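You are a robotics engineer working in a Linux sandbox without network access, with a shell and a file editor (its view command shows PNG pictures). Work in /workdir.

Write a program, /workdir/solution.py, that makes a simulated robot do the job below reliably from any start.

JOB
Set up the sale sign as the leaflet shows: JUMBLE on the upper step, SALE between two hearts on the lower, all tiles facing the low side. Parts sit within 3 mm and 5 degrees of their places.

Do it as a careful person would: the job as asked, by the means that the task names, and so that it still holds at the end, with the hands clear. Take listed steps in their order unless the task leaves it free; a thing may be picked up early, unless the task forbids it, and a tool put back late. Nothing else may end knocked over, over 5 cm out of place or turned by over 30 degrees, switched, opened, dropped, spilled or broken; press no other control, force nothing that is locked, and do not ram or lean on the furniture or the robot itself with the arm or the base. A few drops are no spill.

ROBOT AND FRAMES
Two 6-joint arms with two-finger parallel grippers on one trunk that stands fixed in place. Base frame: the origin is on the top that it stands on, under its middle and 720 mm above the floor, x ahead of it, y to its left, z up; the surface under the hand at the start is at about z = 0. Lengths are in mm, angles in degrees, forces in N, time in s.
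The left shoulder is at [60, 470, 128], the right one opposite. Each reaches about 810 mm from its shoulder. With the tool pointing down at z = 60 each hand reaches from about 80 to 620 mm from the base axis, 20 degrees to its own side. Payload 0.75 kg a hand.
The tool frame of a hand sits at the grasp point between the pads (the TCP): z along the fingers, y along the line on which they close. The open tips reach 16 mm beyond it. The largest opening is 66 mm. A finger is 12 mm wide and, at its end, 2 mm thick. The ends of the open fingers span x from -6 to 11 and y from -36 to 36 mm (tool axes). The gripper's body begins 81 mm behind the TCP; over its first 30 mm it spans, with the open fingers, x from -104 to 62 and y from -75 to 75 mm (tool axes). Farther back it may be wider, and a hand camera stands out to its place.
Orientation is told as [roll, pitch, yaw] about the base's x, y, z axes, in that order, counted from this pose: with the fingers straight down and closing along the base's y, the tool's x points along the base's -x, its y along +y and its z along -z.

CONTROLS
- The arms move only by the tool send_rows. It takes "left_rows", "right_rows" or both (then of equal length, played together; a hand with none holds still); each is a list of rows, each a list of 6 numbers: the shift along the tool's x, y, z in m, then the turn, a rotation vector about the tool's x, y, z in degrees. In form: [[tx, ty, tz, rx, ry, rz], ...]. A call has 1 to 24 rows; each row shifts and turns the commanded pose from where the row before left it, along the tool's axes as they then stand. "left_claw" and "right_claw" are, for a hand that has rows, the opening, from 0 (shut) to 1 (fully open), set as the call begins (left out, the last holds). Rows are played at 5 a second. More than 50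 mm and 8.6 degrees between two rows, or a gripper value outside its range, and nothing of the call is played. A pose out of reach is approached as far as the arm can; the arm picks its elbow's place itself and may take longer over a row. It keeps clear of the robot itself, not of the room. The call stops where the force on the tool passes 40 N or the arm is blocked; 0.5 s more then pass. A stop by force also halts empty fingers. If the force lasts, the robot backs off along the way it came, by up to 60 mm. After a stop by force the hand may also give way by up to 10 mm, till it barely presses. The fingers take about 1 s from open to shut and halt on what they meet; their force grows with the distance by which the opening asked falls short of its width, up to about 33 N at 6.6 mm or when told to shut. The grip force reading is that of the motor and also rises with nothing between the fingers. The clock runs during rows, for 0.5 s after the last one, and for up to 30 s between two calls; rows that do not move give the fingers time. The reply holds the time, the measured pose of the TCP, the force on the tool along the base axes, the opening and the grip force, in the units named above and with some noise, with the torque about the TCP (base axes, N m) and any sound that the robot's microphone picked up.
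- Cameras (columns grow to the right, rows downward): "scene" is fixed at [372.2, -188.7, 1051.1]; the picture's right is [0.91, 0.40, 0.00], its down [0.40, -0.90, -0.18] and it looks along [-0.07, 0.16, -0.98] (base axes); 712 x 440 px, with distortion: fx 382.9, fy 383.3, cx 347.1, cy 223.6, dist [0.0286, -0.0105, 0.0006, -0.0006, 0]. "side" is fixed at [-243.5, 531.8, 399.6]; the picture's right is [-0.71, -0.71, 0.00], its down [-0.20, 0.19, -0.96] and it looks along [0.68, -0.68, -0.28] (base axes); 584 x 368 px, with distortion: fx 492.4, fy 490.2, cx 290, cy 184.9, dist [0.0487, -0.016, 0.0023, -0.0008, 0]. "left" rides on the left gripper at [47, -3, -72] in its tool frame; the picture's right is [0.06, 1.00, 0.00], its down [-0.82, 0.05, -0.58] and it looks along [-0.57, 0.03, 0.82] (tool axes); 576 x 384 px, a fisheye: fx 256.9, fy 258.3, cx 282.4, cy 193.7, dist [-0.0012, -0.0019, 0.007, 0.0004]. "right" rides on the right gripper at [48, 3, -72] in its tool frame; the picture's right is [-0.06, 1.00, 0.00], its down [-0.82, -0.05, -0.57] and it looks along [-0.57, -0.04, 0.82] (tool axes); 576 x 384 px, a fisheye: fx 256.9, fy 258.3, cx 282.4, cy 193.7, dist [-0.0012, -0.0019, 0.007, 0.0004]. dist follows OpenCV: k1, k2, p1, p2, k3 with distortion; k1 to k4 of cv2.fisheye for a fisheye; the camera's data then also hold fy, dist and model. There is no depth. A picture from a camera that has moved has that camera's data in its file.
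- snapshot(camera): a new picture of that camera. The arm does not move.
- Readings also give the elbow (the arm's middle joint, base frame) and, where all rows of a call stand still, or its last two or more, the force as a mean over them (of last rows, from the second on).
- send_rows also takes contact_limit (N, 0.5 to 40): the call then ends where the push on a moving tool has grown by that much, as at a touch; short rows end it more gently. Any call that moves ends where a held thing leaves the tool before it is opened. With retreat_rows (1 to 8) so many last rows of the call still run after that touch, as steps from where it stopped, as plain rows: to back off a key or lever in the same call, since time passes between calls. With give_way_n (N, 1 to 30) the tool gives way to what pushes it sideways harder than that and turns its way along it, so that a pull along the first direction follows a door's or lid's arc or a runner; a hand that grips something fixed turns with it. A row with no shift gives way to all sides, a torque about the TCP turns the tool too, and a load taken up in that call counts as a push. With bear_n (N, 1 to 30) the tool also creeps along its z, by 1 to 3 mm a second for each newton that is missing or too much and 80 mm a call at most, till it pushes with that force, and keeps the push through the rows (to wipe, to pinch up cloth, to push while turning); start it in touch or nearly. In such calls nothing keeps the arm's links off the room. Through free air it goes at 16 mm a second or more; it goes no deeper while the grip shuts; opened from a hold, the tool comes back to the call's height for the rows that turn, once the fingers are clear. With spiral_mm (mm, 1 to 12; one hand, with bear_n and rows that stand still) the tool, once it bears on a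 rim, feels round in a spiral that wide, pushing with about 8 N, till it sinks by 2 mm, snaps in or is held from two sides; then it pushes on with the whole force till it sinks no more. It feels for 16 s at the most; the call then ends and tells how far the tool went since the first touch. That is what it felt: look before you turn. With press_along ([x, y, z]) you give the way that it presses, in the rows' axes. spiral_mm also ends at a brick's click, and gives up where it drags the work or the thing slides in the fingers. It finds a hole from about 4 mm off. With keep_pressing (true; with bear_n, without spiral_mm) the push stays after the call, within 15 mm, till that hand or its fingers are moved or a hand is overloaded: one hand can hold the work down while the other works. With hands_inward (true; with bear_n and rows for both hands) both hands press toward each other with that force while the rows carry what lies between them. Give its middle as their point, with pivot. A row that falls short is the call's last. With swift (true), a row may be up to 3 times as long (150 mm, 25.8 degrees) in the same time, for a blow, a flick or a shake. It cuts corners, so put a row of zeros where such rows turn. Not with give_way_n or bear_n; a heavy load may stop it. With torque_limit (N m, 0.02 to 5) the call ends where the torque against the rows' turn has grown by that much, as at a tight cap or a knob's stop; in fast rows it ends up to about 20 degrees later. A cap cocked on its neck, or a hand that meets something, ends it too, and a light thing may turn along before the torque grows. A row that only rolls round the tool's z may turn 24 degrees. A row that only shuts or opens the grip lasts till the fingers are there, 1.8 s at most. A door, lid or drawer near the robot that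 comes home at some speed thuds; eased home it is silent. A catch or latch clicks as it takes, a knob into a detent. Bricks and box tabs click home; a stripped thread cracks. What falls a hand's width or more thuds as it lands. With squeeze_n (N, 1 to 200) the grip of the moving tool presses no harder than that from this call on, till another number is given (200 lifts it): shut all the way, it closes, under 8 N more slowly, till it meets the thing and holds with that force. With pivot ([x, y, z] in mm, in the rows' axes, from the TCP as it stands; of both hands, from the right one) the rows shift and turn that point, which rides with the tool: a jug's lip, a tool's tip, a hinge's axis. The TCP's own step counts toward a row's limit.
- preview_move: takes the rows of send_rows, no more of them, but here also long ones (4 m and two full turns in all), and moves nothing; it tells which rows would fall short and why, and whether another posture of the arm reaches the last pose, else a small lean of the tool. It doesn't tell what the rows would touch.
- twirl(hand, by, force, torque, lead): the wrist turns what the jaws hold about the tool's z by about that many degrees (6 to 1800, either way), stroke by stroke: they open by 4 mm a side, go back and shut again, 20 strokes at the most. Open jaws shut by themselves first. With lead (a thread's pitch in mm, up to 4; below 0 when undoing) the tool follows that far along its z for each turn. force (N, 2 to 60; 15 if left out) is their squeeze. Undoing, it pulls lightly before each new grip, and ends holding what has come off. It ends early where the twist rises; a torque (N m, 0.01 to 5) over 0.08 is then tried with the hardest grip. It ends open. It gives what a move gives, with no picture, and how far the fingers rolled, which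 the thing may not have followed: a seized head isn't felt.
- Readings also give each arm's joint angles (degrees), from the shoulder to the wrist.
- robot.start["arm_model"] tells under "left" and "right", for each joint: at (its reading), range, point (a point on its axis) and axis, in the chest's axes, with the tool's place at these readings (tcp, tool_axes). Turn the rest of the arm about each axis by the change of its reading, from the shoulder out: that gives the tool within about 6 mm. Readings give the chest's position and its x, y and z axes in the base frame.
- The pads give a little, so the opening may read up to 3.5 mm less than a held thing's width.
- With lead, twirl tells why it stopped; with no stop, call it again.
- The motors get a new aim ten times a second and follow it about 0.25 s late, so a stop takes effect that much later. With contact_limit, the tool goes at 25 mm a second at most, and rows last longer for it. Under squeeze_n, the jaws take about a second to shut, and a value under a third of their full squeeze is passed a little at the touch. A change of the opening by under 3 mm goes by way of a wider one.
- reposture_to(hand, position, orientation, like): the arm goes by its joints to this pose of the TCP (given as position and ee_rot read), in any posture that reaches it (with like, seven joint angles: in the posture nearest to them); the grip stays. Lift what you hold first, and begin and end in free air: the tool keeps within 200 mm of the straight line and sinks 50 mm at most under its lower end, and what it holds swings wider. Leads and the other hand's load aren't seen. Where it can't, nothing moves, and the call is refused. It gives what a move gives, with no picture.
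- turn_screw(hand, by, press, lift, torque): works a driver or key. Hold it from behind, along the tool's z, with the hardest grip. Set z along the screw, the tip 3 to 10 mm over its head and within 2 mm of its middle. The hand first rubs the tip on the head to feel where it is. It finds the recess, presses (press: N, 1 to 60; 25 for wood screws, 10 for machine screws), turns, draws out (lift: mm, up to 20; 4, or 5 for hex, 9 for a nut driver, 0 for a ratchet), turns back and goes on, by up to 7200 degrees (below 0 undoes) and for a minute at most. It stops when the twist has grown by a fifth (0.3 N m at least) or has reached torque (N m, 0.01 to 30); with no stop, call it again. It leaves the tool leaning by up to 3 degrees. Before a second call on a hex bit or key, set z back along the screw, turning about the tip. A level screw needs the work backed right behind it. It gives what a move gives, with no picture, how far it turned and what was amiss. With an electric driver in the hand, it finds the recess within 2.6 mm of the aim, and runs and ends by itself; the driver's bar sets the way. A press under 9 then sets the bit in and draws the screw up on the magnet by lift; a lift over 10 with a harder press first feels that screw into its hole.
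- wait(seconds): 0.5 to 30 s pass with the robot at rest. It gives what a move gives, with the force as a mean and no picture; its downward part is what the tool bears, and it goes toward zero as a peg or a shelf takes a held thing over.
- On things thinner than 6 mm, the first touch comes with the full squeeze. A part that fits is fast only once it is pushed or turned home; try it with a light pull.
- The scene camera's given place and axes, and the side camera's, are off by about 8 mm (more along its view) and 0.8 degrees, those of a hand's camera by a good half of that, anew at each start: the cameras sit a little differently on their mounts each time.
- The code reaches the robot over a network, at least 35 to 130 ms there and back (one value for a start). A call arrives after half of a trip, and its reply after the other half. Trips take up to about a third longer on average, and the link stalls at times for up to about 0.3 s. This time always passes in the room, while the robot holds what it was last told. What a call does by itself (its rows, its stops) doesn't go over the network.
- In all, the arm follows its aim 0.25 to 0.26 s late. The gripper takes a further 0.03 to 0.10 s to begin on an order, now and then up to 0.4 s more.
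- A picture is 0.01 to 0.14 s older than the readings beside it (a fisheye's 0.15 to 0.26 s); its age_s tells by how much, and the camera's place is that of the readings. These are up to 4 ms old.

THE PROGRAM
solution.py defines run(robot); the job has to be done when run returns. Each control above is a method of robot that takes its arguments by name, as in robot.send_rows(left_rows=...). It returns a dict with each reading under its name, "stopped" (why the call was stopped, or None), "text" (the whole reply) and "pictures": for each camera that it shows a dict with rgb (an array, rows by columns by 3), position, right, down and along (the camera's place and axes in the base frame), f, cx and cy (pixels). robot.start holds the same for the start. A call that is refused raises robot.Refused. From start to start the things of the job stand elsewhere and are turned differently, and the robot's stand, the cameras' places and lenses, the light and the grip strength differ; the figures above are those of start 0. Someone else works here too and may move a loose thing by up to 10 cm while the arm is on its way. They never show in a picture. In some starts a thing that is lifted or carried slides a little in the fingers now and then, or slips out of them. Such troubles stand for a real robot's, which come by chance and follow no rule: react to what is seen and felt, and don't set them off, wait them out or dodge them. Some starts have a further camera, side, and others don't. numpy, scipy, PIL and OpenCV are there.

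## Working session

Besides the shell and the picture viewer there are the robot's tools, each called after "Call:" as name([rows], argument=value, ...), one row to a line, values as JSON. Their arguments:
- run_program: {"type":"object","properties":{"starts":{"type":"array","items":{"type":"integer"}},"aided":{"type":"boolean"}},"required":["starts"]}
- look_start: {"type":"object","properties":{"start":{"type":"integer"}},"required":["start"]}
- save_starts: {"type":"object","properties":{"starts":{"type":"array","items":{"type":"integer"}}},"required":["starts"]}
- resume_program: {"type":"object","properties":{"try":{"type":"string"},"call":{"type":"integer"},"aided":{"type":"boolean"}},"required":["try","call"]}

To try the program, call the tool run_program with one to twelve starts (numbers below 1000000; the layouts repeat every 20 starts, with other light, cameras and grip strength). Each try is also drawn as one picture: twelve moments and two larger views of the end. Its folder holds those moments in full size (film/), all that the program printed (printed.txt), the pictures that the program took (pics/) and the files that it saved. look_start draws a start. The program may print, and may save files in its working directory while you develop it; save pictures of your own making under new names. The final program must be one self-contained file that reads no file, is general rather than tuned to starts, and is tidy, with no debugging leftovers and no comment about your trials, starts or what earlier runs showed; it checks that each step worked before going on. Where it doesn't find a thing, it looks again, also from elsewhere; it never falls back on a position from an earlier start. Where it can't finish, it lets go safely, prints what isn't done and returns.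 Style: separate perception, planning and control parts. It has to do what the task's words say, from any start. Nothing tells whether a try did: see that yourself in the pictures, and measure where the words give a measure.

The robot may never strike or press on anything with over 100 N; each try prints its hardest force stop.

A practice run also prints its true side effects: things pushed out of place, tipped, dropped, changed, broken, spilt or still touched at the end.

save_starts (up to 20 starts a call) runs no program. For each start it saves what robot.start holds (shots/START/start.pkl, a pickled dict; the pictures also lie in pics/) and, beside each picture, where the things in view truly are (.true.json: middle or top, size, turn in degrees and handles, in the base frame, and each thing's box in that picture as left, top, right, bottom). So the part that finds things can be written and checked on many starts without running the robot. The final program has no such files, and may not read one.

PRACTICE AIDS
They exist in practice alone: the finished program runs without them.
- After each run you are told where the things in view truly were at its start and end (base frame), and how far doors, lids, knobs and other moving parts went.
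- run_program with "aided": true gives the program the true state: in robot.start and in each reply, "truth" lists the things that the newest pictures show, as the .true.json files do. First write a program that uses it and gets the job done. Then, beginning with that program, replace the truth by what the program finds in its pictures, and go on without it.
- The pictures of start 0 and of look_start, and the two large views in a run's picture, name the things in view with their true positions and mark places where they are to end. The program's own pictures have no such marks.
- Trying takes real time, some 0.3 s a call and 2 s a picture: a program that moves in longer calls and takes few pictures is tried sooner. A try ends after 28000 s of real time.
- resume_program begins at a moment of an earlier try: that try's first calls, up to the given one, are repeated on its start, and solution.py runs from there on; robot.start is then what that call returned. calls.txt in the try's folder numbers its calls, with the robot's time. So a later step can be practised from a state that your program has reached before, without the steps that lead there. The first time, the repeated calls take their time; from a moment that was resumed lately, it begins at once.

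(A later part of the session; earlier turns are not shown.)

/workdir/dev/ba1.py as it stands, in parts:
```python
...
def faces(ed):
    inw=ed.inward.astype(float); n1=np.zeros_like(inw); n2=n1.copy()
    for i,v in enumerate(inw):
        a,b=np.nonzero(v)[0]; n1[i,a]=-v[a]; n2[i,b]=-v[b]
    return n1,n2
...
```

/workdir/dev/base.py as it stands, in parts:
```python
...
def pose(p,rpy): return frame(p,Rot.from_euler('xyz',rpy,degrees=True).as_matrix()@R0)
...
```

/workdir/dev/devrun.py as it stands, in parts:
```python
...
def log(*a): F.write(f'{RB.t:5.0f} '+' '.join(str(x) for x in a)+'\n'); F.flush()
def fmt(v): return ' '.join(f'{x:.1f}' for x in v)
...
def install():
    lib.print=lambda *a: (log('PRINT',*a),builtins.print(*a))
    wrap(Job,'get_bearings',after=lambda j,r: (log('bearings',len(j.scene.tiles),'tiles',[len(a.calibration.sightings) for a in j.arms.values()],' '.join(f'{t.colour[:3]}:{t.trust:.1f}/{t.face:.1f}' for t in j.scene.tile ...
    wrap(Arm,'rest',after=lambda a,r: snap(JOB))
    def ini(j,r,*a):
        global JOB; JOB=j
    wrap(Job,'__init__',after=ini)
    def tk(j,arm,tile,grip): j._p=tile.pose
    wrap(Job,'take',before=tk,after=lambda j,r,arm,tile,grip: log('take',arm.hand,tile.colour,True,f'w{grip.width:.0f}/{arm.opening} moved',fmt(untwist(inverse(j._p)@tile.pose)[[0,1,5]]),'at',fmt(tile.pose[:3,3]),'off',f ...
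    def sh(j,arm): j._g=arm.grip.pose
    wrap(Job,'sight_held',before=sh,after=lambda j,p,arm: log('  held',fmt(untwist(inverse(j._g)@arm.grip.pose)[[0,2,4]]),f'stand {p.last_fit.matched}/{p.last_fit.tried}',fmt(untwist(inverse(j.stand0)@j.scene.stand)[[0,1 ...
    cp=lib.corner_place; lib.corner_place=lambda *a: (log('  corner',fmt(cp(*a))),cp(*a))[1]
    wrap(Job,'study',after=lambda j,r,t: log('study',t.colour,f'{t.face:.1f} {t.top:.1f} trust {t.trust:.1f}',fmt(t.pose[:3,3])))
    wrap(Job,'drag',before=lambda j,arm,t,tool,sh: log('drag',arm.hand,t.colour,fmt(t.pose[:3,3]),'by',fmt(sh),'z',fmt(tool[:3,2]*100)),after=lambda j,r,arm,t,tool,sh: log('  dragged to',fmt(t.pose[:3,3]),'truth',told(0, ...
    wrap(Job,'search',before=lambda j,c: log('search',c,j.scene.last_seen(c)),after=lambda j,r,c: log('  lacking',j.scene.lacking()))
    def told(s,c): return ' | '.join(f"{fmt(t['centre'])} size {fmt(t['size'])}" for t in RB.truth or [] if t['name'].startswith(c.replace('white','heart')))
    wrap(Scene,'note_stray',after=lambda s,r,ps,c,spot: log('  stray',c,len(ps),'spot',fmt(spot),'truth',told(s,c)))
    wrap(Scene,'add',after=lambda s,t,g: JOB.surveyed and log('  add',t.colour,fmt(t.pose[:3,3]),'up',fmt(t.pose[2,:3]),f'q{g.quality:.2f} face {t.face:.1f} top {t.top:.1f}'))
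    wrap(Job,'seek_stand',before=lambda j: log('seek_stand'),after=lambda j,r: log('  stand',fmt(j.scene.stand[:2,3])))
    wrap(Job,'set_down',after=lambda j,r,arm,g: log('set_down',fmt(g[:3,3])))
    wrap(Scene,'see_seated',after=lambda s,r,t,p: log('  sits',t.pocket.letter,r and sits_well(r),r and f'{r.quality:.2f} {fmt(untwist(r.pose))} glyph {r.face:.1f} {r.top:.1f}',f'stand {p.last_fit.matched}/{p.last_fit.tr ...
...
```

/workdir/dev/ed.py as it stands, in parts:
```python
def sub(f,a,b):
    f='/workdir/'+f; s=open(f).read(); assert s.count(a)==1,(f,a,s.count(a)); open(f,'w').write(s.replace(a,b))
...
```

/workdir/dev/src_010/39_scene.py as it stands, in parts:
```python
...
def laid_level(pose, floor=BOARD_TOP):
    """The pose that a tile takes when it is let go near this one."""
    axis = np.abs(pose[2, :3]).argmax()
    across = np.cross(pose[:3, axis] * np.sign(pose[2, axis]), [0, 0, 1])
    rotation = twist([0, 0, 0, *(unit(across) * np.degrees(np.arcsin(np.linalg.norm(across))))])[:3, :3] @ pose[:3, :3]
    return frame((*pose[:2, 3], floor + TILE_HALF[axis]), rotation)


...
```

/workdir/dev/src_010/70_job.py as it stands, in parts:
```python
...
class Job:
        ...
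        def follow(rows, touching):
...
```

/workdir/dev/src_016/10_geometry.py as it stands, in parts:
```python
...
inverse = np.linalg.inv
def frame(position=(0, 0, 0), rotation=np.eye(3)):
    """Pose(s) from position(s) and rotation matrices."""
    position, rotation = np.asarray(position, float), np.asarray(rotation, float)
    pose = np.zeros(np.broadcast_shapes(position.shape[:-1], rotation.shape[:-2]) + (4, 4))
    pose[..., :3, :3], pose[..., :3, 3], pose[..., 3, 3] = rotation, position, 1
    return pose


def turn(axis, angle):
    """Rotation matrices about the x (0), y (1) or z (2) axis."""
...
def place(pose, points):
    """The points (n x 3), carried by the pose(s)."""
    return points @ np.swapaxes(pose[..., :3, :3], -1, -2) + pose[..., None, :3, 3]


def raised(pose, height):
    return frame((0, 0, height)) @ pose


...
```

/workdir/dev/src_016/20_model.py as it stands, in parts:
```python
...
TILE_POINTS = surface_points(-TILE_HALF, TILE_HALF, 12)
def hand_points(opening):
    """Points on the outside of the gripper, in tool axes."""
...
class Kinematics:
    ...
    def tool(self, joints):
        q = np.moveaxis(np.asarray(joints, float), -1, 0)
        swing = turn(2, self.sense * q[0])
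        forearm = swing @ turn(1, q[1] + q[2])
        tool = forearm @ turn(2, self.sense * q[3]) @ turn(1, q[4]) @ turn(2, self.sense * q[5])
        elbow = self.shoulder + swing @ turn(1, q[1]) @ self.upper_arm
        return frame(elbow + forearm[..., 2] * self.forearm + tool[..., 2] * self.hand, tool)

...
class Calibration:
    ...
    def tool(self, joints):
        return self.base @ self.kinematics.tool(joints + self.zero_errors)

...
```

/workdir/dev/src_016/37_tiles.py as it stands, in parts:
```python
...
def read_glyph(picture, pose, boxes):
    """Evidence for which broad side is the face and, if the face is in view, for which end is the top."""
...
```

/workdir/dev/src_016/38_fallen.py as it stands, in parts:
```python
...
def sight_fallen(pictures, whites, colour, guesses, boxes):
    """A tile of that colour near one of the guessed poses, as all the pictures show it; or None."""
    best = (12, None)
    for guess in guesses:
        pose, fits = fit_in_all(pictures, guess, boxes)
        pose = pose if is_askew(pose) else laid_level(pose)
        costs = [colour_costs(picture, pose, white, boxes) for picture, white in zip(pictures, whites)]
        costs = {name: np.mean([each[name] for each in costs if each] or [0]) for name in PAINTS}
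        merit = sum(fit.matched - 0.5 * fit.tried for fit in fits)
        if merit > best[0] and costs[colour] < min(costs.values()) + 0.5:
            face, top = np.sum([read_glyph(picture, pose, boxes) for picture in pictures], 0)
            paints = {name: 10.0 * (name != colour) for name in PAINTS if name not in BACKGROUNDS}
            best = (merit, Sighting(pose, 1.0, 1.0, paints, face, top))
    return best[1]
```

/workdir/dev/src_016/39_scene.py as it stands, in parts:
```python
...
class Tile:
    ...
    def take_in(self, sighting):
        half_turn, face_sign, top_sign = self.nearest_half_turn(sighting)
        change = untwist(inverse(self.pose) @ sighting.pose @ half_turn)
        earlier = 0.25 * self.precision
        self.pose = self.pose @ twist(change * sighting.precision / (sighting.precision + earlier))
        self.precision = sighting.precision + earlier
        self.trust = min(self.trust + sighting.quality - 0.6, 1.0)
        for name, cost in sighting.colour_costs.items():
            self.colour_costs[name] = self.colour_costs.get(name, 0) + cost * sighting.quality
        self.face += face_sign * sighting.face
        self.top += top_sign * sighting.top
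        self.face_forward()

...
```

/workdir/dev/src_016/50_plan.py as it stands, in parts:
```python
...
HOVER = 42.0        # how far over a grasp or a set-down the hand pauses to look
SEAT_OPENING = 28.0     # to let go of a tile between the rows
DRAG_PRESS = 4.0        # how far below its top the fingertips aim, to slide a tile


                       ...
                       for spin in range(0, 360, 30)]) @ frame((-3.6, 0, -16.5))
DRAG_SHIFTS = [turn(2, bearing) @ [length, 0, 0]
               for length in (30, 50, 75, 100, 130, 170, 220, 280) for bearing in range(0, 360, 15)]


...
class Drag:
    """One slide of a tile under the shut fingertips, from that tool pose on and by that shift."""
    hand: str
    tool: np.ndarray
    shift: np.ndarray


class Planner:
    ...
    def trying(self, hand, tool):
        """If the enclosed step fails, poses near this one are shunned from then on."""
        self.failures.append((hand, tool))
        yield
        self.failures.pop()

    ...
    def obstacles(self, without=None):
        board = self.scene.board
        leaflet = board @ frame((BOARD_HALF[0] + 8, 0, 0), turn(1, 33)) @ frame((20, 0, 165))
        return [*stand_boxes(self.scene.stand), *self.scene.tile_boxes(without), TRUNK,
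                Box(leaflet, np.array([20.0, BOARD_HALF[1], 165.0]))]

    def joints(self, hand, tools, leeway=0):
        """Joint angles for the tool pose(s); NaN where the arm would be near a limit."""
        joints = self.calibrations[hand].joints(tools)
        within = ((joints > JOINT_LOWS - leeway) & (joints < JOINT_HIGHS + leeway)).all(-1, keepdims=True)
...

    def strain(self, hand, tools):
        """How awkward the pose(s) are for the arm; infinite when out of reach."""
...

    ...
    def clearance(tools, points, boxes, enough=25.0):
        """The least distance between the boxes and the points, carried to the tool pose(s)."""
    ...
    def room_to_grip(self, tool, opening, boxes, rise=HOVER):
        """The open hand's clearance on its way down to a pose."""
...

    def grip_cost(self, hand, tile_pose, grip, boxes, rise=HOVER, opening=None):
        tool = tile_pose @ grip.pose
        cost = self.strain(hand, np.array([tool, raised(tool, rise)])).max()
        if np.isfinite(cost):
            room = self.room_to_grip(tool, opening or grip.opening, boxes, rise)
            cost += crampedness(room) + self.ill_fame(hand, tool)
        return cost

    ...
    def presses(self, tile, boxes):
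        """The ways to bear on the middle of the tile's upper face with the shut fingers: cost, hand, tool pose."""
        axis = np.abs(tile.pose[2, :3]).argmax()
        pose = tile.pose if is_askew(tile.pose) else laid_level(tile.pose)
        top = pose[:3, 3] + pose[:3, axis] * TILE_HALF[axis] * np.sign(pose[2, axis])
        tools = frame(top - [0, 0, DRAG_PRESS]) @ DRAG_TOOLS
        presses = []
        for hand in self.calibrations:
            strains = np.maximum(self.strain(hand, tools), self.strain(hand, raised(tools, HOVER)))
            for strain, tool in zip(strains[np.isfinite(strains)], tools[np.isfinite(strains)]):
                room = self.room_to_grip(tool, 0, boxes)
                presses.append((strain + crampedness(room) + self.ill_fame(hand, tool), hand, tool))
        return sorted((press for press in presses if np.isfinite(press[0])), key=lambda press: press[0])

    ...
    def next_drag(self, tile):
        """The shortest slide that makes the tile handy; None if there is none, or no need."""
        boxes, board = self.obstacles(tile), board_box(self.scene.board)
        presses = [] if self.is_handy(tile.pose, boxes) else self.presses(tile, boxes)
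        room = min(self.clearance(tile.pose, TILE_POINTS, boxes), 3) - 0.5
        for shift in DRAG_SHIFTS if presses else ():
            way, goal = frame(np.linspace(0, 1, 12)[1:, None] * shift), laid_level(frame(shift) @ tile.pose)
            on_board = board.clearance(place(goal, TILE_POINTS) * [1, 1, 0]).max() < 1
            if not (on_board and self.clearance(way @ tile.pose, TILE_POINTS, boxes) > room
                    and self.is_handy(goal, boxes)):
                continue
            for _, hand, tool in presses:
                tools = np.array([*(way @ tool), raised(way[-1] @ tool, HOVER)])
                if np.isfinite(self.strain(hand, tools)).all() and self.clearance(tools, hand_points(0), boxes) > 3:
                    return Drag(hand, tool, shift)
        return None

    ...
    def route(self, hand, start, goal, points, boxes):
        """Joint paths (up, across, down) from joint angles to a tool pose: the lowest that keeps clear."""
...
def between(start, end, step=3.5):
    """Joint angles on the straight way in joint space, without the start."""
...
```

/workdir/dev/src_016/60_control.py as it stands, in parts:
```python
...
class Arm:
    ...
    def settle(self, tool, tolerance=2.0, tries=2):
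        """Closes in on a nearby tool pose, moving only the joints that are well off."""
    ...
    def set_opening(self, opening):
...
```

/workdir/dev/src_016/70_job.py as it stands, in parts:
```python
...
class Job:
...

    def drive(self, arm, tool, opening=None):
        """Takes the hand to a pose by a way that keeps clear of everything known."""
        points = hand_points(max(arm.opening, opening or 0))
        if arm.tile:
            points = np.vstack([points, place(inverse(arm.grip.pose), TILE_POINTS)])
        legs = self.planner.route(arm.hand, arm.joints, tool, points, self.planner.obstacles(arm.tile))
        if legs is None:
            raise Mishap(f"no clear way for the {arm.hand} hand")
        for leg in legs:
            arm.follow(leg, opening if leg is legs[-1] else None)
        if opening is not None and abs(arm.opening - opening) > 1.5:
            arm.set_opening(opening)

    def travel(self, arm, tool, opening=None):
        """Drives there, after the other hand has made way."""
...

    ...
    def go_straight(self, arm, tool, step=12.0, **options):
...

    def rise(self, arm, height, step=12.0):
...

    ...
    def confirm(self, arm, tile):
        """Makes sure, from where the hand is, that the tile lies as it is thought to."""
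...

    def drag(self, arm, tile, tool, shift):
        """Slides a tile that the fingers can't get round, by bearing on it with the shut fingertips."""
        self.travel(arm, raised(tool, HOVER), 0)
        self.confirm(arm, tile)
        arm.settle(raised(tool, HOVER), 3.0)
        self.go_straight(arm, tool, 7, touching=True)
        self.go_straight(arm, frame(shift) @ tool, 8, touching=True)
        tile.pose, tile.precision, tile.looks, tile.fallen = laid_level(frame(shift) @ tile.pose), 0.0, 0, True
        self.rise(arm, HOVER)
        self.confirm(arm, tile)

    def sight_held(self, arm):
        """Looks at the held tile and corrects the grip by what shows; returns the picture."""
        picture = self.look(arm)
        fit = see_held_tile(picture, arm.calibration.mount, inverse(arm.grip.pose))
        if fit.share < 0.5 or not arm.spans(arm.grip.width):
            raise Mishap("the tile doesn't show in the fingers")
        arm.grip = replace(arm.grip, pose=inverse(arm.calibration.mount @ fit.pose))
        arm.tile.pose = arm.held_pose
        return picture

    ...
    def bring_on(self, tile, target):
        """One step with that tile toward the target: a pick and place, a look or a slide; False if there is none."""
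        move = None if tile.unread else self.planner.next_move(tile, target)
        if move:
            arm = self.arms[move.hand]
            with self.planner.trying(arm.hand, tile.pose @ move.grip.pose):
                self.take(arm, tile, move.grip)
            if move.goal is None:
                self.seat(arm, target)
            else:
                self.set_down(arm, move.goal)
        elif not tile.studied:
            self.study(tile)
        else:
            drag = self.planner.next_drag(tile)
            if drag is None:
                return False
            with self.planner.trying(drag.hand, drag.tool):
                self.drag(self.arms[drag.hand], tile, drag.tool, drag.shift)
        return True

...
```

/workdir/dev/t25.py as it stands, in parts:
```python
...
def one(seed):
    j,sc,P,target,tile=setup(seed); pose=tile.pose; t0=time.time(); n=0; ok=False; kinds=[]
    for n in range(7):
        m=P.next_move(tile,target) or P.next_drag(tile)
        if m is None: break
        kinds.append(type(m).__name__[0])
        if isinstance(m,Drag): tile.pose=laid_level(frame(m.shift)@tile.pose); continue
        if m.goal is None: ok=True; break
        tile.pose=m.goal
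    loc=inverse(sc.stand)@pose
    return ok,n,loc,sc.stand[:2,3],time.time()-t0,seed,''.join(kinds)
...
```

```bash
cd /workdir && PYTHONPATH=dev python - <<'E'
from ed import *
f='src/50_plan.py'
sub(f,'''DRAG_PRESS = 4.0        # how far below its top the fingertips aim, to slide a tile
''','''DRAG_PRESS = 8.0        # how far below its top the fingertips aim, to slide a tile
PEEP_OPENING = 40.0     # to see a tile between the fingers, before and after a slide
''')
sub(f,'''                room = self.room_to_grip(tool, 0, boxes)
                presses.append(''','''                room = min(self.room_to_grip(tool, 0, boxes), self.room_to_peep(tool, boxes))
                presses.append(''')
sub(f,'''    def grip_cost(self, hand,''','''    def room_to_peep(self, tool, boxes):
        return self.clearance(raised(tool, HOVER), hand_points(PEEP_OPENING), boxes)

    def grip_cost(self, hand,''')
sub(f,'''                tools = np.array([*(way @ tool), raised(way[-1] @ tool, HOVER)])
                if np.isfinite(self.strain(hand, tools)).all() and self.clearance(tools, hand_points(0), boxes) > 3:
                    return Drag(hand, tool, shift)
''','''                tools = way @ tool
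                if (np.isfinite(self.strain(hand, np.array([*tools, raised(tools[-1], HOVER)]))).all()
                        and min(self.clearance(tools, hand_points(0), boxes), self.room_to_peep(tools[-1], boxes)) > 3):
                    return Drag(hand, tool, shift)
''')
f='src/70_job.py'
between(f,'''    def drive(self, arm, tool, opening=None):''','''        if legs is None:
            raise''','''    def route(self, arm, tool, opening):
        points = hand_points(opening)
        if arm.tile:
            points = np.vstack([points, place(inverse(arm.grip.pose), TILE_POINTS)])
        return self.planner.route(arm.hand, arm.joints, tool, points, self.planner.obstacles(arm.tile))

    def drive(self, arm, tool, opening=None):
        """Takes the hand to a pose by a way that keeps clear of everything known."""
        legs = self.route(arm, tool, max(arm.opening, opening or 0))
        if legs is None and opening is not None and opening < arm.opening:
            if self.planner.clearance(arm.tool, hand_points(opening), self.planner.obstacles()) > 3:
                arm.set_opening(opening)
                legs = self.route(arm, tool, opening)
''')
between(f,'''        self.travel(arm, raised(tool, HOVER), 0)''','''    def sight_held(self, arm):''','''        self.travel(arm, raised(tool, HOVER), PEEP_OPENING)
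        self.confirm(arm, tile)
        arm.set_opening(0)
        arm.settle(raised(tool, HOVER), 3.0)
        self.go_straight(arm, tool, 7, touching=True)
        self.go_straight(arm, frame(shift) @ tool, 8, touching=True)
        tile.pose, tile.precision, tile.looks, tile.fallen = laid_level(frame(shift) @ tile.pose), 0.0, 0, True
        self.rise(arm, HOVER - DRAG_PRESS)
        arm.set_opening(PEEP_OPENING)
        self.confirm(arm, tile)

''')
sub('src/39_scene.py','''        self.top += top_sign * sighting.top
''','''        if face_sign * sighting.face * self.face > 0:       # else its glyph was but a shadow on the back
            self.top += top_sign * sighting.top
''')
sub('src/38_fallen.py','''            face, top = np.sum([read_glyph(picture, pose, boxes) for picture in pictures], 0)
''','''            faces, tops = np.array([read_glyph(picture, pose, boxes) for picture in pictures]).T
            face, top = faces.sum(), tops[faces * faces.sum() > 0].sum()
''')
E
./build.sh; python dev/unused.py; cd dev; time OMP_NUM_THREADS=1 python t25.py 240 2
```

```text
ok 0.9916666666666667 moves [ 14  84 113  27] time 1.2041478514671327 5.939003944396973
74 0 [ 91.96 121.33  21.  ] [1. 0. 0.] [ 369.86 -108.12] 
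140 0 [ 101.97 -204.28   33.  ] [ 0. -1.  0.] [ 369.86 -108.12] 
real	2m25.896s
user	4m48.345s
sys	0m0.393s
```

```bash
cd /workdir && PYTHONPATH=dev python - <<'E'
from ed import *
f='src/50_plan.py'
sub(f,'''    """One slide of a tile under the shut fingertips, from that tool pose on and by that shift."""
    hand: str
    tool: np.ndarray
    shift: np.ndarray
''','''    """One slide of a tile under the shut fingertips, through these tool poses."""
    hand: str
    tools: np.ndarray
''')
sub(f,'''DRAG_SHIFTS = [turn(2, bearing) @ [length, 0, 0]
               for length in (30, 50, 75, 100, 130, 170, 220, 280) for bearing in range(0, 360, 15)]
''','''DRAG_WAYS = [frame(np.outer(np.arange(0, length + 1, 10), turn(2, bearing)[:, 0]))
             for length in (30, 50, 70, 100, 130, 170, 220, 280) for bearing in range(0, 360, 15)]
''')
sub(f,'''        for shift in DRAG_SHIFTS if presses else ():
            way, goal = frame(np.linspace(0, 1, 12)[1:, None] * shift), laid_level(frame(shift) @ tile.pose)
''','''        for way in DRAG_WAYS if presses else ():
            goal = laid_level(way[-1] @ tile.pose)
''')
sub(f,"return Drag(hand, tool, shift)","return Drag(hand, tools)")
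f='src/70_job.py'
between(f,'''    def drag(self, arm, tile, tool, shift):''','''    def sight_held(self, arm):''','''    def drag(self, arm, tile, tools):
        """Slides a tile that the fingers can't get round, by bearing on it with the shut fingertips."""
        self.travel(arm, raised(tools[0], HOVER), PEEP_OPENING)
        self.confirm(arm, tile)
        arm.set_opening(0)
        arm.settle(raised(tools[0], HOVER), 3.0)
        self.go_straight(arm, tools[0], 7, touching=True)
        arm.follow(arm.calibration.joints(tools), touching=True)
        tile.pose = laid_level(tools[-1] @ inverse(tools[0]) @ tile.pose)
        tile.precision, tile.looks, tile.fallen = 0.0, 0, True
        self.go_straight(arm, raised(tools[-1], HOVER))
        arm.set_opening(PEEP_OPENING)
        self.confirm(arm, tile)

''')
sub(f,'''            with self.planner.trying(drag.hand, drag.tool):
                self.drag(self.arms[drag.hand], tile, drag.tool, drag.shift)
''','''            with self.planner.trying(drag.hand, drag.tools[0]):
                self.drag(self.arms[drag.hand], tile, drag.tools)
''')
sub('dev/devrun.py',"before=lambda j,arm,t,tool,sh: log('drag',arm.hand,t.colour,fmt(t.pose[:3,3]),'by',fmt(sh),'z',fmt(tool[:3,2]*100)),after=lambda j,r,arm,t,tool,sh:","before=lambda j,arm,t,T: log('drag',arm.hand,t.colour,fmt(t.pose[:3,3]),'by',fmt((T[-1]-T[0])[:2,3]),'z',fmt(T[0][:3,2]*100)),after=lambda j,r,arm,t,T:")
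sub('dev/t25.py',"laid_level(frame(m.shift)@tile.pose)","laid_level(m.tools[-1]@inverse(m.tools[0])@tile.pose)")
E
./build.sh dev; python dev/unused.py; cd dev; OMP_NUM_THREADS=1 python t25.py 100 2; echo '{"limit":1700,"drop":0.3,"move":0.1,"stand":0.0,"stand_at":[2,12],"drops":4,"aimed":0.75}' > faults.json
```

```text
ok 0.99 moves [10 27 49 13] time 1.5273677539825439 6.883021116256714
74 0 [ 91.96 121.33  21.  ] [1. 0. 0.] [ 369.86 -108.12] 
```

Call:
run_program(starts=[168,169,170,171,172,173,174,175], aided=true)

```text
start 168: the program ran to its end; ended at 1350 s after 840 calls; force stops 0; side effects: none; picture: runs/017_start168/film.png
truly, at the start (base frame, mm): red letter tile middle [525.0, 108.0, 42.0], turned -99.0 degrees; orange letter tile middle [395.0, -415.0, 42.0], turned -88.0 degrees; yellow letter tile middle [355.0, -328.0, 42.0], turned -95.0 degrees; green letter tile middle [480.0, 195.0, 42.0], turned -86.0 degrees; blue letter tile middle [270.0, -328.0, 42.0], turned -85.0 degrees; purple letter tile middle [270.0, 108.0, 42.0], turned -106.0 degrees; heart tile middle [310.0, 195.0, 42.0], turned -108.0 degrees; teal letter tile middle [373.0, 124.0, 42.0], turned 17.0 degrees; pink letter tile middle [480.0, -415.0, 42.0], turned -99.0 degrees; blue letter tile middle [545.0, -312.0, 42.0], turned 66.0 degrees; purple letter tile middle [440.0, 108.0, 42.0], turned -72.0 degrees; heart tile middle [395.0, 195.0, 42.0], turned -91.0 degrees; stepped sign stand middle [367.0, -110.0, 51.0], turned -90.0 degrees; cream job board middle [395.0, -110.0, 6.0], turned -90.0 degrees; brown letter tile middle [440.0, -328.0, 42.0], turned -78.0 degrees; grey letter tile middle [310.0, -415.0, 42.0], turned -91.0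 degrees
truly, at the end (base frame, mm): red letter tile middle [395.0, 10.0, 106.0], turned -90.0 degrees; orange letter tile middle [395.0, -38.0, 106.0], turned -90.0 degrees; yellow letter tile middle [395.0, -86.0, 106.0], turned -90.0 degrees; green letter tile middle [395.0, -134.0, 106.0], turned -90.0 degrees; blue letter tile middle [395.0, -182.0, 106.0], turned -90.0 degrees; purple letter tile middle [395.0, -230.0, 106.0], turned -90.0 degrees; heart tile middle [339.0, -230.0, 56.0], turned -90.0 degrees; teal letter tile middle [339.0, -38.0, 56.0], turned -90.0 degrees; pink letter tile middle [339.0, -86.0, 56.0], turned -90.0 degrees; blue letter tile middle [339.0, -134.0, 56.0], turned -90.0 degrees; purple letter tile middle [339.0, -182.0, 56.0], turned -90.0 degrees; heart tile middle [339.0, 10.0, 56.0], turned -90.0 degrees; grey letter tile middle [310.0, -415.0, 42.0], turned -91.0 degrees; brown letter tile middle [440.0, -328.0, 42.0], turned -78.0 degrees; stepped sign stand middle [367.0, -110.0, 51.0], turned -90.0 degrees; cream job board middle [395.0, -110.0, 6.0], turned -90.0 degrees
Mishap: (injected) it left the tool
Mishap: (injected) it left the tool
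Mishap: the purple tile doesn't show where it was
Mishap: (injected) it left the tool
Mishap: the teal tile doesn't show where it was
Mishap: (injected) it left the tool
Mishap: the white tile doesn't show where it was
The sign is set up.

start 169: the program ran to its end; ended at 1320 s after 792 calls; force stops 0; side effects: none; picture: runs/017_start169/film.png
truly, at the start (base frame, mm): red letter tile middle [525.0, 58.0, 42.0], turned -99.0 degrees; orange letter tile middle [395.0, -465.0, 42.0], turned -88.0 degrees; yellow letter tile middle [355.0, -378.0, 42.0], turned -95.0 degrees; green letter tile middle [480.0, 145.0, 42.0], turned -86.0 degrees; blue letter tile middle [270.0, -378.0, 42.0], turned -85.0 degrees; purple letter tile middle [252.0, 72.0, 42.0], turned 150.0 degrees; heart tile middle [310.0, 145.0, 42.0], turned -108.0 degrees; teal letter tile middle [345.0, 66.0, 42.0], turned 29.0 degrees; pink letter tile middle [477.0, -450.0, 42.0], turned 75.0 degrees; blue letter tile middle [525.0, -378.0, 42.0], turned -100.0 degrees; purple letter tile middle [422.0, 52.0, 42.0], turned -41.0 degrees; heart tile middle [395.0, 145.0, 42.0], turned -91.0 degrees; stepped sign stand middle [367.0, -160.0, 51.0], turned -90.0 degrees; cream job board middle [395.0, -160.0, 6.0], turned -90.0 degrees; brown letter tile middle [440.0, -378.0, 42.0], turned -78.0 degrees; grey letter tile middle [310.0, -465.0, 42.0], turned -91.0 degrees
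truly, at the end (base frame, mm): red letter tile middle [395.0, -40.0, 106.0], turned -90.0 degrees; orange letter tile middle [395.0, -88.0, 106.0], turned -90.0 degrees; yellow letter tile middle [395.0, -137.0, 106.0], turned -90.0 degrees; green letter tile middle [395.0, -184.0, 106.0], turned -90.0 degrees; blue letter tile middle [395.0, -232.0, 106.0], turned -89.0 degrees; purple letter tile middle [339.0, -232.0, 56.0], turned -90.0 degrees; heart tile middle [339.0, -280.0, 56.0], turned -90.0 degrees; teal letter tile middle [339.0, -88.0, 56.0], turned -90.0 degrees; pink letter tile middle [339.0, -137.0, 56.0], turned -90.0 degrees; blue letter tile middle [339.0, -184.0, 56.0], turned -90.0 degrees; purple letter tile middle [395.0, -280.0, 106.0], turned -90.0 degrees; heart tile middle [339.0, -40.0, 56.0], turned -90.0 degrees; grey letter tile middle [310.0, -465.0, 42.0], turned -91.0 degrees; brown letter tile middle [440.0, -378.0, 42.0], turned -78.0 degrees; stepped sign stand middle [367.0, -160.0, 51.0], turned -90.0 degrees; cream job board middle [395.0, -160.0, 6.0], turned -90.0 degrees
Mishap: (injected) it left the tool
Mishap: (injected) it left the tool
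Mishap: the green tile doesn't show where it was
Mishap: the green tile doesn't show where it was
Mishap: the green tile doesn't show where it was
Mishap: (injected) it left the tool
Mishap: the purple tile doesn't show where it was
Mishap: the purple tile doesn't show where it was
Mishap: (injected) it left the tool
The sign is set up.

start 170: the program ran to its end; ended at 1701 s after 1139 calls; force stops 0; side effects: none; picture: runs/017_start170/film.png
truly, at the start (base frame, mm): red letter tile middle [525.0, 108.0, 42.0], turned -99.0 degrees; orange letter tile middle [395.0, -415.0, 42.0], turned -88.0 degrees; yellow letter tile middle [361.0, -348.0, 42.0], turned 53.0 degrees; green letter tile middle [480.0, 195.0, 42.0], turned -86.0 degrees; blue letter tile middle [251.0, -339.0, 42.0], turned -31.0 degrees; purple letter tile middle [270.0, 108.0, 42.0], turned -106.0 degrees; heart tile middle [311.0, 208.0, 42.0], turned -174.0 degrees; teal letter tile middle [355.0, 108.0, 42.0], turned -78.0 degrees; pink letter tile middle [472.0, -429.0, 42.0], turned -126.0 degrees; blue letter tile middle [512.0, -349.0, 42.0], turned -64.0 degrees; purple letter tile middle [440.0, 108.0, 42.0], turned -72.0 degrees; heart tile middle [394.0, 213.0, 42.0], turned -146.0 degrees; stepped sign stand middle [367.0, -110.0, 51.0], turned -90.0 degrees; cream job board middle [395.0, -110.0, 6.0], turned -90.0 degrees; brown letter tile middle [440.0, -328.0, 42.0], turned -78.0 degrees; grey letter tile middle [310.0, -415.0, 42.0], turned -91.0 degrees
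truly, at the end (base frame, mm): red letter tile middle [396.0, 11.0, 106.0], turned -90.0 degrees; orange letter tile middle [396.0, -37.0, 106.0], turned -90.0 degrees; yellow letter tile middle [395.0, -85.0, 106.0], turned -90.0 degrees; green letter tile middle [395.0, -133.0, 106.0], turned -90.0 degrees; blue letter tile middle [347.0, -239.0, 49.0], turned 178.0 degrees; purple letter tile middle [395.0, -229.0, 106.0], turned -90.0 degrees; heart tile middle [340.0, 11.0, 56.0], turned -90.0 degrees; teal letter tile middle [355.0, 108.0, 42.0], turned -78.0 degrees; pink letter tile middle [339.0, -128.0, 56.0], turned 90.0 degrees; blue letter tile middle [395.0, -181.0, 106.0], turned -90.0 degrees; purple letter tile middle [350.0, -40.0, 49.0], turned 0.0 degrees; heart tile middle [394.0, 213.0, 42.0], turned -146.0 degrees; stepped sign stand middle [368.0, -109.0, 51.0], turned -90.0 degrees; cream job board middle [395.0, -110.0, 6.0], turned -90.0 degrees; brown letter tile middle [440.0, -328.0, 42.0], turned -78.0 degrees; sale sign leaflet middle [697.0, -76.0, 133.0], turned -90.0 degrees
Mishap: the yellow tile doesn't show where it was
Mishap: (injected) it left the tool
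Mishap: (injected) it left the tool
Mishap: the purple tile doesn't show where it was
Mishap: the right arm was stopped: stopped in row 10 (right hand): the held thing left the tool; the commanded pose is now the measured one
Mishap: there is no room round the white tile
Mishap: the tile has slid too far in the fingers
Mishap: the tile did not go in
Mishap: the blue tile doesn't show where it was
Mishap: the blue tile doesn't show where it was
Mishap: the tile has slid too far in the fingers
Mishap: the tile has slid too far in the fingers
Mishap: the blue tile doesn't show where it was
L in pocket 4 of the lower step doesn't sit right
Mishap: the tile has slid too far in the fingers
L in pocket 4 of the lower step doesn't sit right
Mishap: the blue tile doesn't show where it was
Mishap: the blue tile doesn't show where it was
Mishap: the purple tile doesn't show where it was
EXCEPTION

start 171: the program ran to its end; ended at 954 s after 634 calls; force stops 0; side effects: none; picture: runs/017_start171/film.png
truly, at the start (base frame, mm): red letter tile middle [544.0, 77.0, 42.0], turned -150.0 degrees; orange letter tile middle [395.0, -465.0, 42.0], turned -88.0 degrees; yellow letter tile middle [355.0, -378.0, 42.0], turned -95.0 degrees; green letter tile middle [480.0, 145.0, 42.0], turned -86.0 degrees; blue letter tile middle [270.0, -378.0, 42.0], turned -85.0 degrees; purple letter tile middle [270.0, 58.0, 42.0], turned -106.0 degrees; heart tile middle [297.0, 159.0, 42.0], turned 44.0 degrees; teal letter tile middle [355.0, 58.0, 42.0], turned -78.0 degrees; pink letter tile middle [480.0, -465.0, 42.0], turned -99.0 degrees; blue letter tile middle [525.0, -378.0, 42.0], turned -100.0 degrees; purple letter tile middle [440.0, 58.0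, 42.0], turned -72.0 degrees; heart tile middle [395.0, 145.0, 42.0], turned -91.0 degrees; stepped sign stand middle [367.0, -160.0, 51.0], turned -90.0 degrees; cream job board middle [395.0, -160.0, 6.0], turned -90.0 degrees; brown letter tile middle [440.0, -378.0, 42.0], turned -78.0 degrees; grey letter tile middle [310.0, -465.0, 42.0], turned -91.0 degrees
truly, at the end (base frame, mm): red letter tile middle [395.0, -41.0, 106.0], turned -90.0 degrees; orange letter tile middle [395.0, -89.0, 106.0], turned -90.0 degrees; yellow letter tile middle [395.0, -136.0, 106.0], turned -90.0 degrees; green letter tile middle [395.0, -184.0, 106.0], turned -90.0 degrees; blue letter tile middle [395.0, -232.0, 106.0], turned -90.0 degrees; purple letter tile middle [339.0, -233.0, 56.0], turned -90.0 degrees; heart tile middle [339.0, -280.0, 56.0], turned -90.0 degrees; teal letter tile middle [339.0, -88.0, 56.0], turned -90.0 degrees; pink letter tile middle [339.0, -136.0, 56.0], turned -90.0 degrees; blue letter tile middle [339.0, -185.0, 56.0], turned -90.0 degrees; purple letter tile middle [395.0, -280.0, 106.0], turned -90.0 degrees; heart tile middle [339.0, -40.0, 56.0], turned -90.0 degrees; grey letter tile middle [310.0, -465.0, 42.0], turned -91.0 degrees; brown letter tile middle [440.0, -378.0, 42.0], turned -78.0 degrees; stepped sign stand middle [367.0, -160.0, 51.0], turned -90.0 degrees; cream job board middle [395.0, -160.0, 6.0], turned -90.0 degrees
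Mishap: (injected) it left the tool
Mishap: the purple tile doesn't show where it was
Mishap: (injected) it left the tool
The sign is set up.

start 172: the program ran to its end; ended at 943 s after 597 calls; force stops 0; side effects: none; picture: runs/017_start172/film.png
truly, at the start (base frame, mm): red letter tile middle [475.0, 58.0, 42.0], turned -99.0 degrees; orange letter tile middle [339.0, -447.0, 42.0], turned -92.0 degrees; yellow letter tile middle [305.0, -378.0, 42.0], turned -95.0 degrees; green letter tile middle [430.0, 145.0, 42.0], turned -86.0 degrees; blue letter tile middle [220.0, -378.0, 42.0], turned -85.0 degrees; purple letter tile middle [220.0, 58.0, 42.0], turned -106.0 degrees; heart tile middle [248.0, 143.0, 42.0], turned -109.0 degrees; teal letter tile middle [305.0, 58.0, 42.0], turned -78.0 degrees; pink letter tile middle [437.0, -454.0, 42.0], turned 30.0 degrees; blue letter tile middle [475.0, -378.0, 42.0], turned -100.0 degrees; purple letter tile middle [390.0, 58.0, 42.0], turned -72.0 degrees; heart tile middle [345.0, 145.0, 42.0], turned -91.0 degrees; stepped sign stand middle [317.0, -160.0, 51.0], turned -90.0 degrees; cream job board middle [345.0, -160.0, 6.0], turned -90.0 degrees; brown letter tile middle [390.0, -378.0, 42.0], turned -78.0 degrees; sale sign leaflet middle [644.0, -179.0, 133.0], turned -90.0 degrees
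truly, at the end (base frame, mm): red letter tile middle [345.0, -40.0, 106.0], turned -90.0 degrees; orange letter tile middle [345.0, -88.0, 106.0], turned -90.0 degrees; yellow letter tile middle [345.0, -137.0, 106.0], turned -90.0 degrees; green letter tile middle [345.0, -185.0, 106.0], turned -90.0 degrees; blue letter tile middle [345.0, -232.0, 106.0], turned -90.0 degrees; purple letter tile middle [289.0, -233.0, 56.0], turned -90.0 degrees; heart tile middle [288.0, -41.0, 56.0], turned -90.0 degrees; teal letter tile middle [289.0, -89.0, 56.0], turned -90.0 degrees; pink letter tile middle [289.0, -137.0, 56.0], turned -90.0 degrees; blue letter tile middle [289.0, -185.0, 56.0], turned -90.0 degrees; purple letter tile middle [345.0, -280.0, 106.0], turned -90.0 degrees; heart tile middle [289.0, -280.0, 56.0], turned -90.0 degrees; grey letter tile middle [260.0, -465.0, 42.0], turned -91.0 degrees; brown letter tile middle [390.0, -378.0, 42.0], turned -78.0 degrees; stepped sign stand middle [317.0, -160.0, 51.0], turned -90.0 degrees; cream job board middle [345.0, -160.0, 6.0], turned -90.0 degrees
Mishap: (injected) it left the tool
Mishap: the white tile doesn't show where it was
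Mishap: (injected) it left the tool
The sign is set up.

start 173: the program ran to its end; ended at 928 s after 606 calls; force stops 0; side effects: none; picture: runs/017_start173/film.png
truly, at the start (base frame, mm): red letter tile middle [525.0, 108.0, 42.0], turned -99.0 degrees; orange letter tile middle [395.0, -415.0, 42.0], turned -88.0 degrees; yellow letter tile middle [355.0, -328.0, 42.0], turned -95.0 degrees; green letter tile middle [480.0, 195.0, 42.0], turned -86.0 degrees; blue letter tile middle [270.0, -328.0, 42.0], turned -85.0 degrees; purple letter tile middle [288.0, 124.0, 42.0], turned 0.0 degrees; heart tile middle [313.0, 182.0, 42.0], turned 77.0 degrees; teal letter tile middle [355.0, 108.0, 42.0], turned -78.0 degrees; pink letter tile middle [472.0, -434.0, 42.0], turned 47.0 degrees; blue letter tile middle [525.0, -328.0, 42.0], turned -100.0 degrees; purple letter tile middle [440.0, 108.0, 42.0], turned -72.0 degrees; heart tile middle [395.0, 195.0, 42.0], turned -91.0 degrees; stepped sign stand middle [367.0, -110.0, 51.0], turned -90.0 degrees; cream job board middle [395.0, -110.0, 6.0], turned -90.0 degrees; brown letter tile middle [440.0, -328.0, 42.0], turned -78.0 degrees; grey letter tile middle [310.0, -415.0, 42.0], turned -91.0 degrees
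truly, at the end (base frame, mm): red letter tile middle [395.0, 10.0, 106.0], turned -90.0 degrees; orange letter tile middle [395.0, -38.0, 106.0], turned -90.0 degrees; yellow letter tile middle [395.0, -86.0, 106.0], turned -90.0 degrees; green letter tile middle [395.0, -134.0, 106.0], turned -89.0 degrees; blue letter tile middle [395.0, -182.0, 106.0], turned -90.0 degrees; purple letter tile middle [339.0, -182.0, 56.0], turned -90.0 degrees; heart tile middle [339.0, 10.0, 56.0], turned -90.0 degrees; teal letter tile middle [339.0, -38.0, 56.0], turned -90.0 degrees; pink letter tile middle [339.0, -86.0, 56.0], turned -90.0 degrees; blue letter tile middle [339.0, -134.0, 56.0], turned -90.0 degrees; purple letter tile middle [395.0, -230.0, 106.0], turned -90.0 degrees; heart tile middle [339.0, -230.0, 56.0], turned -90.0 degrees; grey letter tile middle [310.0, -415.0, 42.0], turned -91.0 degrees; brown letter tile middle [440.0, -328.0, 42.0], turned -78.0 degrees; stepped sign stand middle [367.0, -110.0, 51.0], turned -90.0 degrees; cream job board middle [395.0, -110.0, 6.0], turned -90.0 degrees
Mishap: (injected) it left the tool
Mishap: the teal tile doesn't show where it was
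Mishap: (injected) it left the tool
The sign is set up.

start 174: the program ran to its end; ended at 1167 s after 736 calls; force stops 0; side effects: none; picture: runs/017_start174/film.png
truly, at the start (base frame, mm): red letter tile middle [475.0, 108.0, 42.0], turned -99.0 degrees; orange letter tile middle [345.0, -415.0, 42.0], turned -88.0 degrees; yellow letter tile middle [305.0, -328.0, 42.0], turned -95.0 degrees; green letter tile middle [430.0, 179.0, 42.0], turned -144.0 degrees; blue letter tile middle [220.0, -328.0, 42.0], turned -85.0 degrees; purple letter tile middle [203.0, 93.0, 42.0], turned 129.0 degrees; heart tile middle [260.0, 195.0, 42.0], turned -108.0 degrees; teal letter tile middle [305.0, 108.0, 42.0], turned -78.0 degrees; pink letter tile middle [430.0, -415.0, 42.0], turned -99.0 degrees; blue letter tile middle [475.0, -328.0, 42.0], turned -100.0 degrees; purple letter tile middle [390.0, 108.0, 42.0], turned -72.0 degrees; heart tile middle [330.0, 175.0, 42.0], turned 53.0 degrees; stepped sign stand middle [317.0, -110.0, 51.0], turned -90.0 degrees; cream job board middle [345.0, -110.0, 6.0], turned -90.0 degrees; brown letter tile middle [390.0, -328.0, 42.0], turned -78.0 degrees; sale sign leaflet middle [640.0, -110.0, 133.0], turned -90.0 degrees
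truly, at the end (base frame, mm): red letter tile middle [345.0, 10.0, 106.0], turned -90.0 degrees; orange letter tile middle [345.0, -38.0, 106.0], turned -90.0 degrees; yellow letter tile middle [345.0, -86.0, 106.0], turned -90.0 degrees; green letter tile middle [345.0, -134.0, 106.0], turned -90.0 degrees; blue letter tile middle [345.0, -182.0, 106.0], turned -90.0 degrees; purple letter tile middle [289.0, -182.0, 56.0], turned -90.0 degrees; heart tile middle [289.0, -230.0, 56.0], turned -90.0 degrees; teal letter tile middle [289.0, -39.0, 56.0], turned -90.0 degrees; pink letter tile middle [289.0, -87.0, 56.0], turned -90.0 degrees; blue letter tile middle [289.0, -134.0, 56.0], turned -90.0 degrees; purple letter tile middle [345.0, -230.0, 106.0], turned -90.0 degrees; heart tile middle [289.0, 10.0, 56.0], turned -90.0 degrees; grey letter tile middle [260.0, -415.0, 42.0], turned -91.0 degrees; brown letter tile middle [390.0, -328.0, 42.0], turned -78.0 degrees; stepped sign stand middle [317.0, -110.0, 51.0], turned -90.0 degrees; cream job board middle [345.0, -110.0, 6.0], turned -90.0 degrees
Mishap: (injected) it left the tool
Mishap: the green tile doesn't show where it was
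Mishap: (injected) it left the tool
Mishap: (injected) it left the tool
Mishap: the teal tile doesn't show where it was
Mishap: (injected) it left the tool
Mishap: the tile did not get down to the board
The sign is set up.

start 175: the program ran to its end; ended at 1701 s after 1019 calls; force stops 0; side effects: none; picture: runs/017_start175/film.png
truly, at the start (base frame, mm): red letter tile middle [525.0, 108.0, 42.0], turned -99.0 degrees; orange letter tile middle [395.0, -415.0, 42.0], turned -88.0 degrees; yellow letter tile middle [355.0, -328.0, 42.0], turned -95.0 degrees; green letter tile middle [480.0, 195.0, 42.0], turned -86.0 degrees; blue letter tile middle [266.0, -346.0, 42.0], turned -100.0 degrees; purple letter tile middle [270.0, 108.0, 42.0], turned -106.0 degrees; heart tile middle [310.0, 195.0, 42.0], turned -108.0 degrees; teal letter tile middle [340.0, 98.0, 42.0], turned 41.0 degrees; pink letter tile middle [470.0, -412.0, 42.0], turned -2.0 degrees; blue letter tile middle [525.0, -328.0, 42.0], turned -100.0 degrees; purple letter tile middle [440.0, 108.0, 42.0], turned -72.0 degrees; heart tile middle [395.0, 195.0, 42.0], turned -91.0 degrees; stepped sign stand middle [367.0, -110.0, 51.0], turned -90.0 degrees; cream job board middle [395.0, -110.0, 6.0], turned -90.0 degrees; brown letter tile middle [440.0, -328.0, 42.0], turned -78.0 degrees; grey letter tile middle [310.0, -415.0, 42.0], turned -91.0 degrees
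truly, at the end (base frame, mm): red letter tile middle [394.0, 9.0, 106.0], turned -90.0 degrees; orange letter tile middle [331.0, -90.0, 49.0], turned -72.0 degrees; yellow letter tile middle [395.0, -87.0, 106.0], turned -90.0 degrees; green letter tile middle [395.0, -134.0, 106.0], turned -90.0 degrees; blue letter tile middle [395.0, -183.0, 106.0], turned -90.0 degrees; purple letter tile middle [395.0, -230.0, 106.0], turned -90.0 degrees; heart tile middle [339.0, -231.0, 56.0], turned -90.0 degrees; teal letter tile middle [339.0, -39.0, 56.0], turned -90.0 degrees; pink letter tile middle [470.0, -412.0, 42.0], turned -2.0 degrees; blue letter tile middle [339.0, -134.0, 56.0], turned -90.0 degrees; purple letter tile middle [339.0, -183.0, 56.0], turned -90.0 degrees; heart tile middle [338.0, 9.0, 56.0], turned -90.0 degrees; stepped sign stand middle [367.0, -111.0, 51.0], turned -90.0 degrees; cream job board middle [395.0, -110.0, 6.0], turned -90.0 degrees; brown letter tile middle [440.0, -328.0, 42.0], turned -78.0 degrees; grey letter tile middle [310.0, -415.0, 42.0], turned -91.0 degrees
Mishap: (injected) it left the tool
Mishap: the orange tile doesn't show where it was
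Mishap: the orange tile doesn't show where it was
Mishap: the orange tile doesn't show where it was
Mishap: the orange tile doesn't show where it was
Mishap: (injected) it left the tool
Mishap: the purple tile doesn't show where it was
Mishap: the tile did not go in
Mishap: the tile did not go in
Mishap: (injected) it left the tool
Mishap: the white tile doesn't show where it was
Mishap: the orange tile doesn't show where it was
Mishap: the orange tile doesn't show where it was
Mishap: the orange tile doesn't show where it was
EXCEPTION
```

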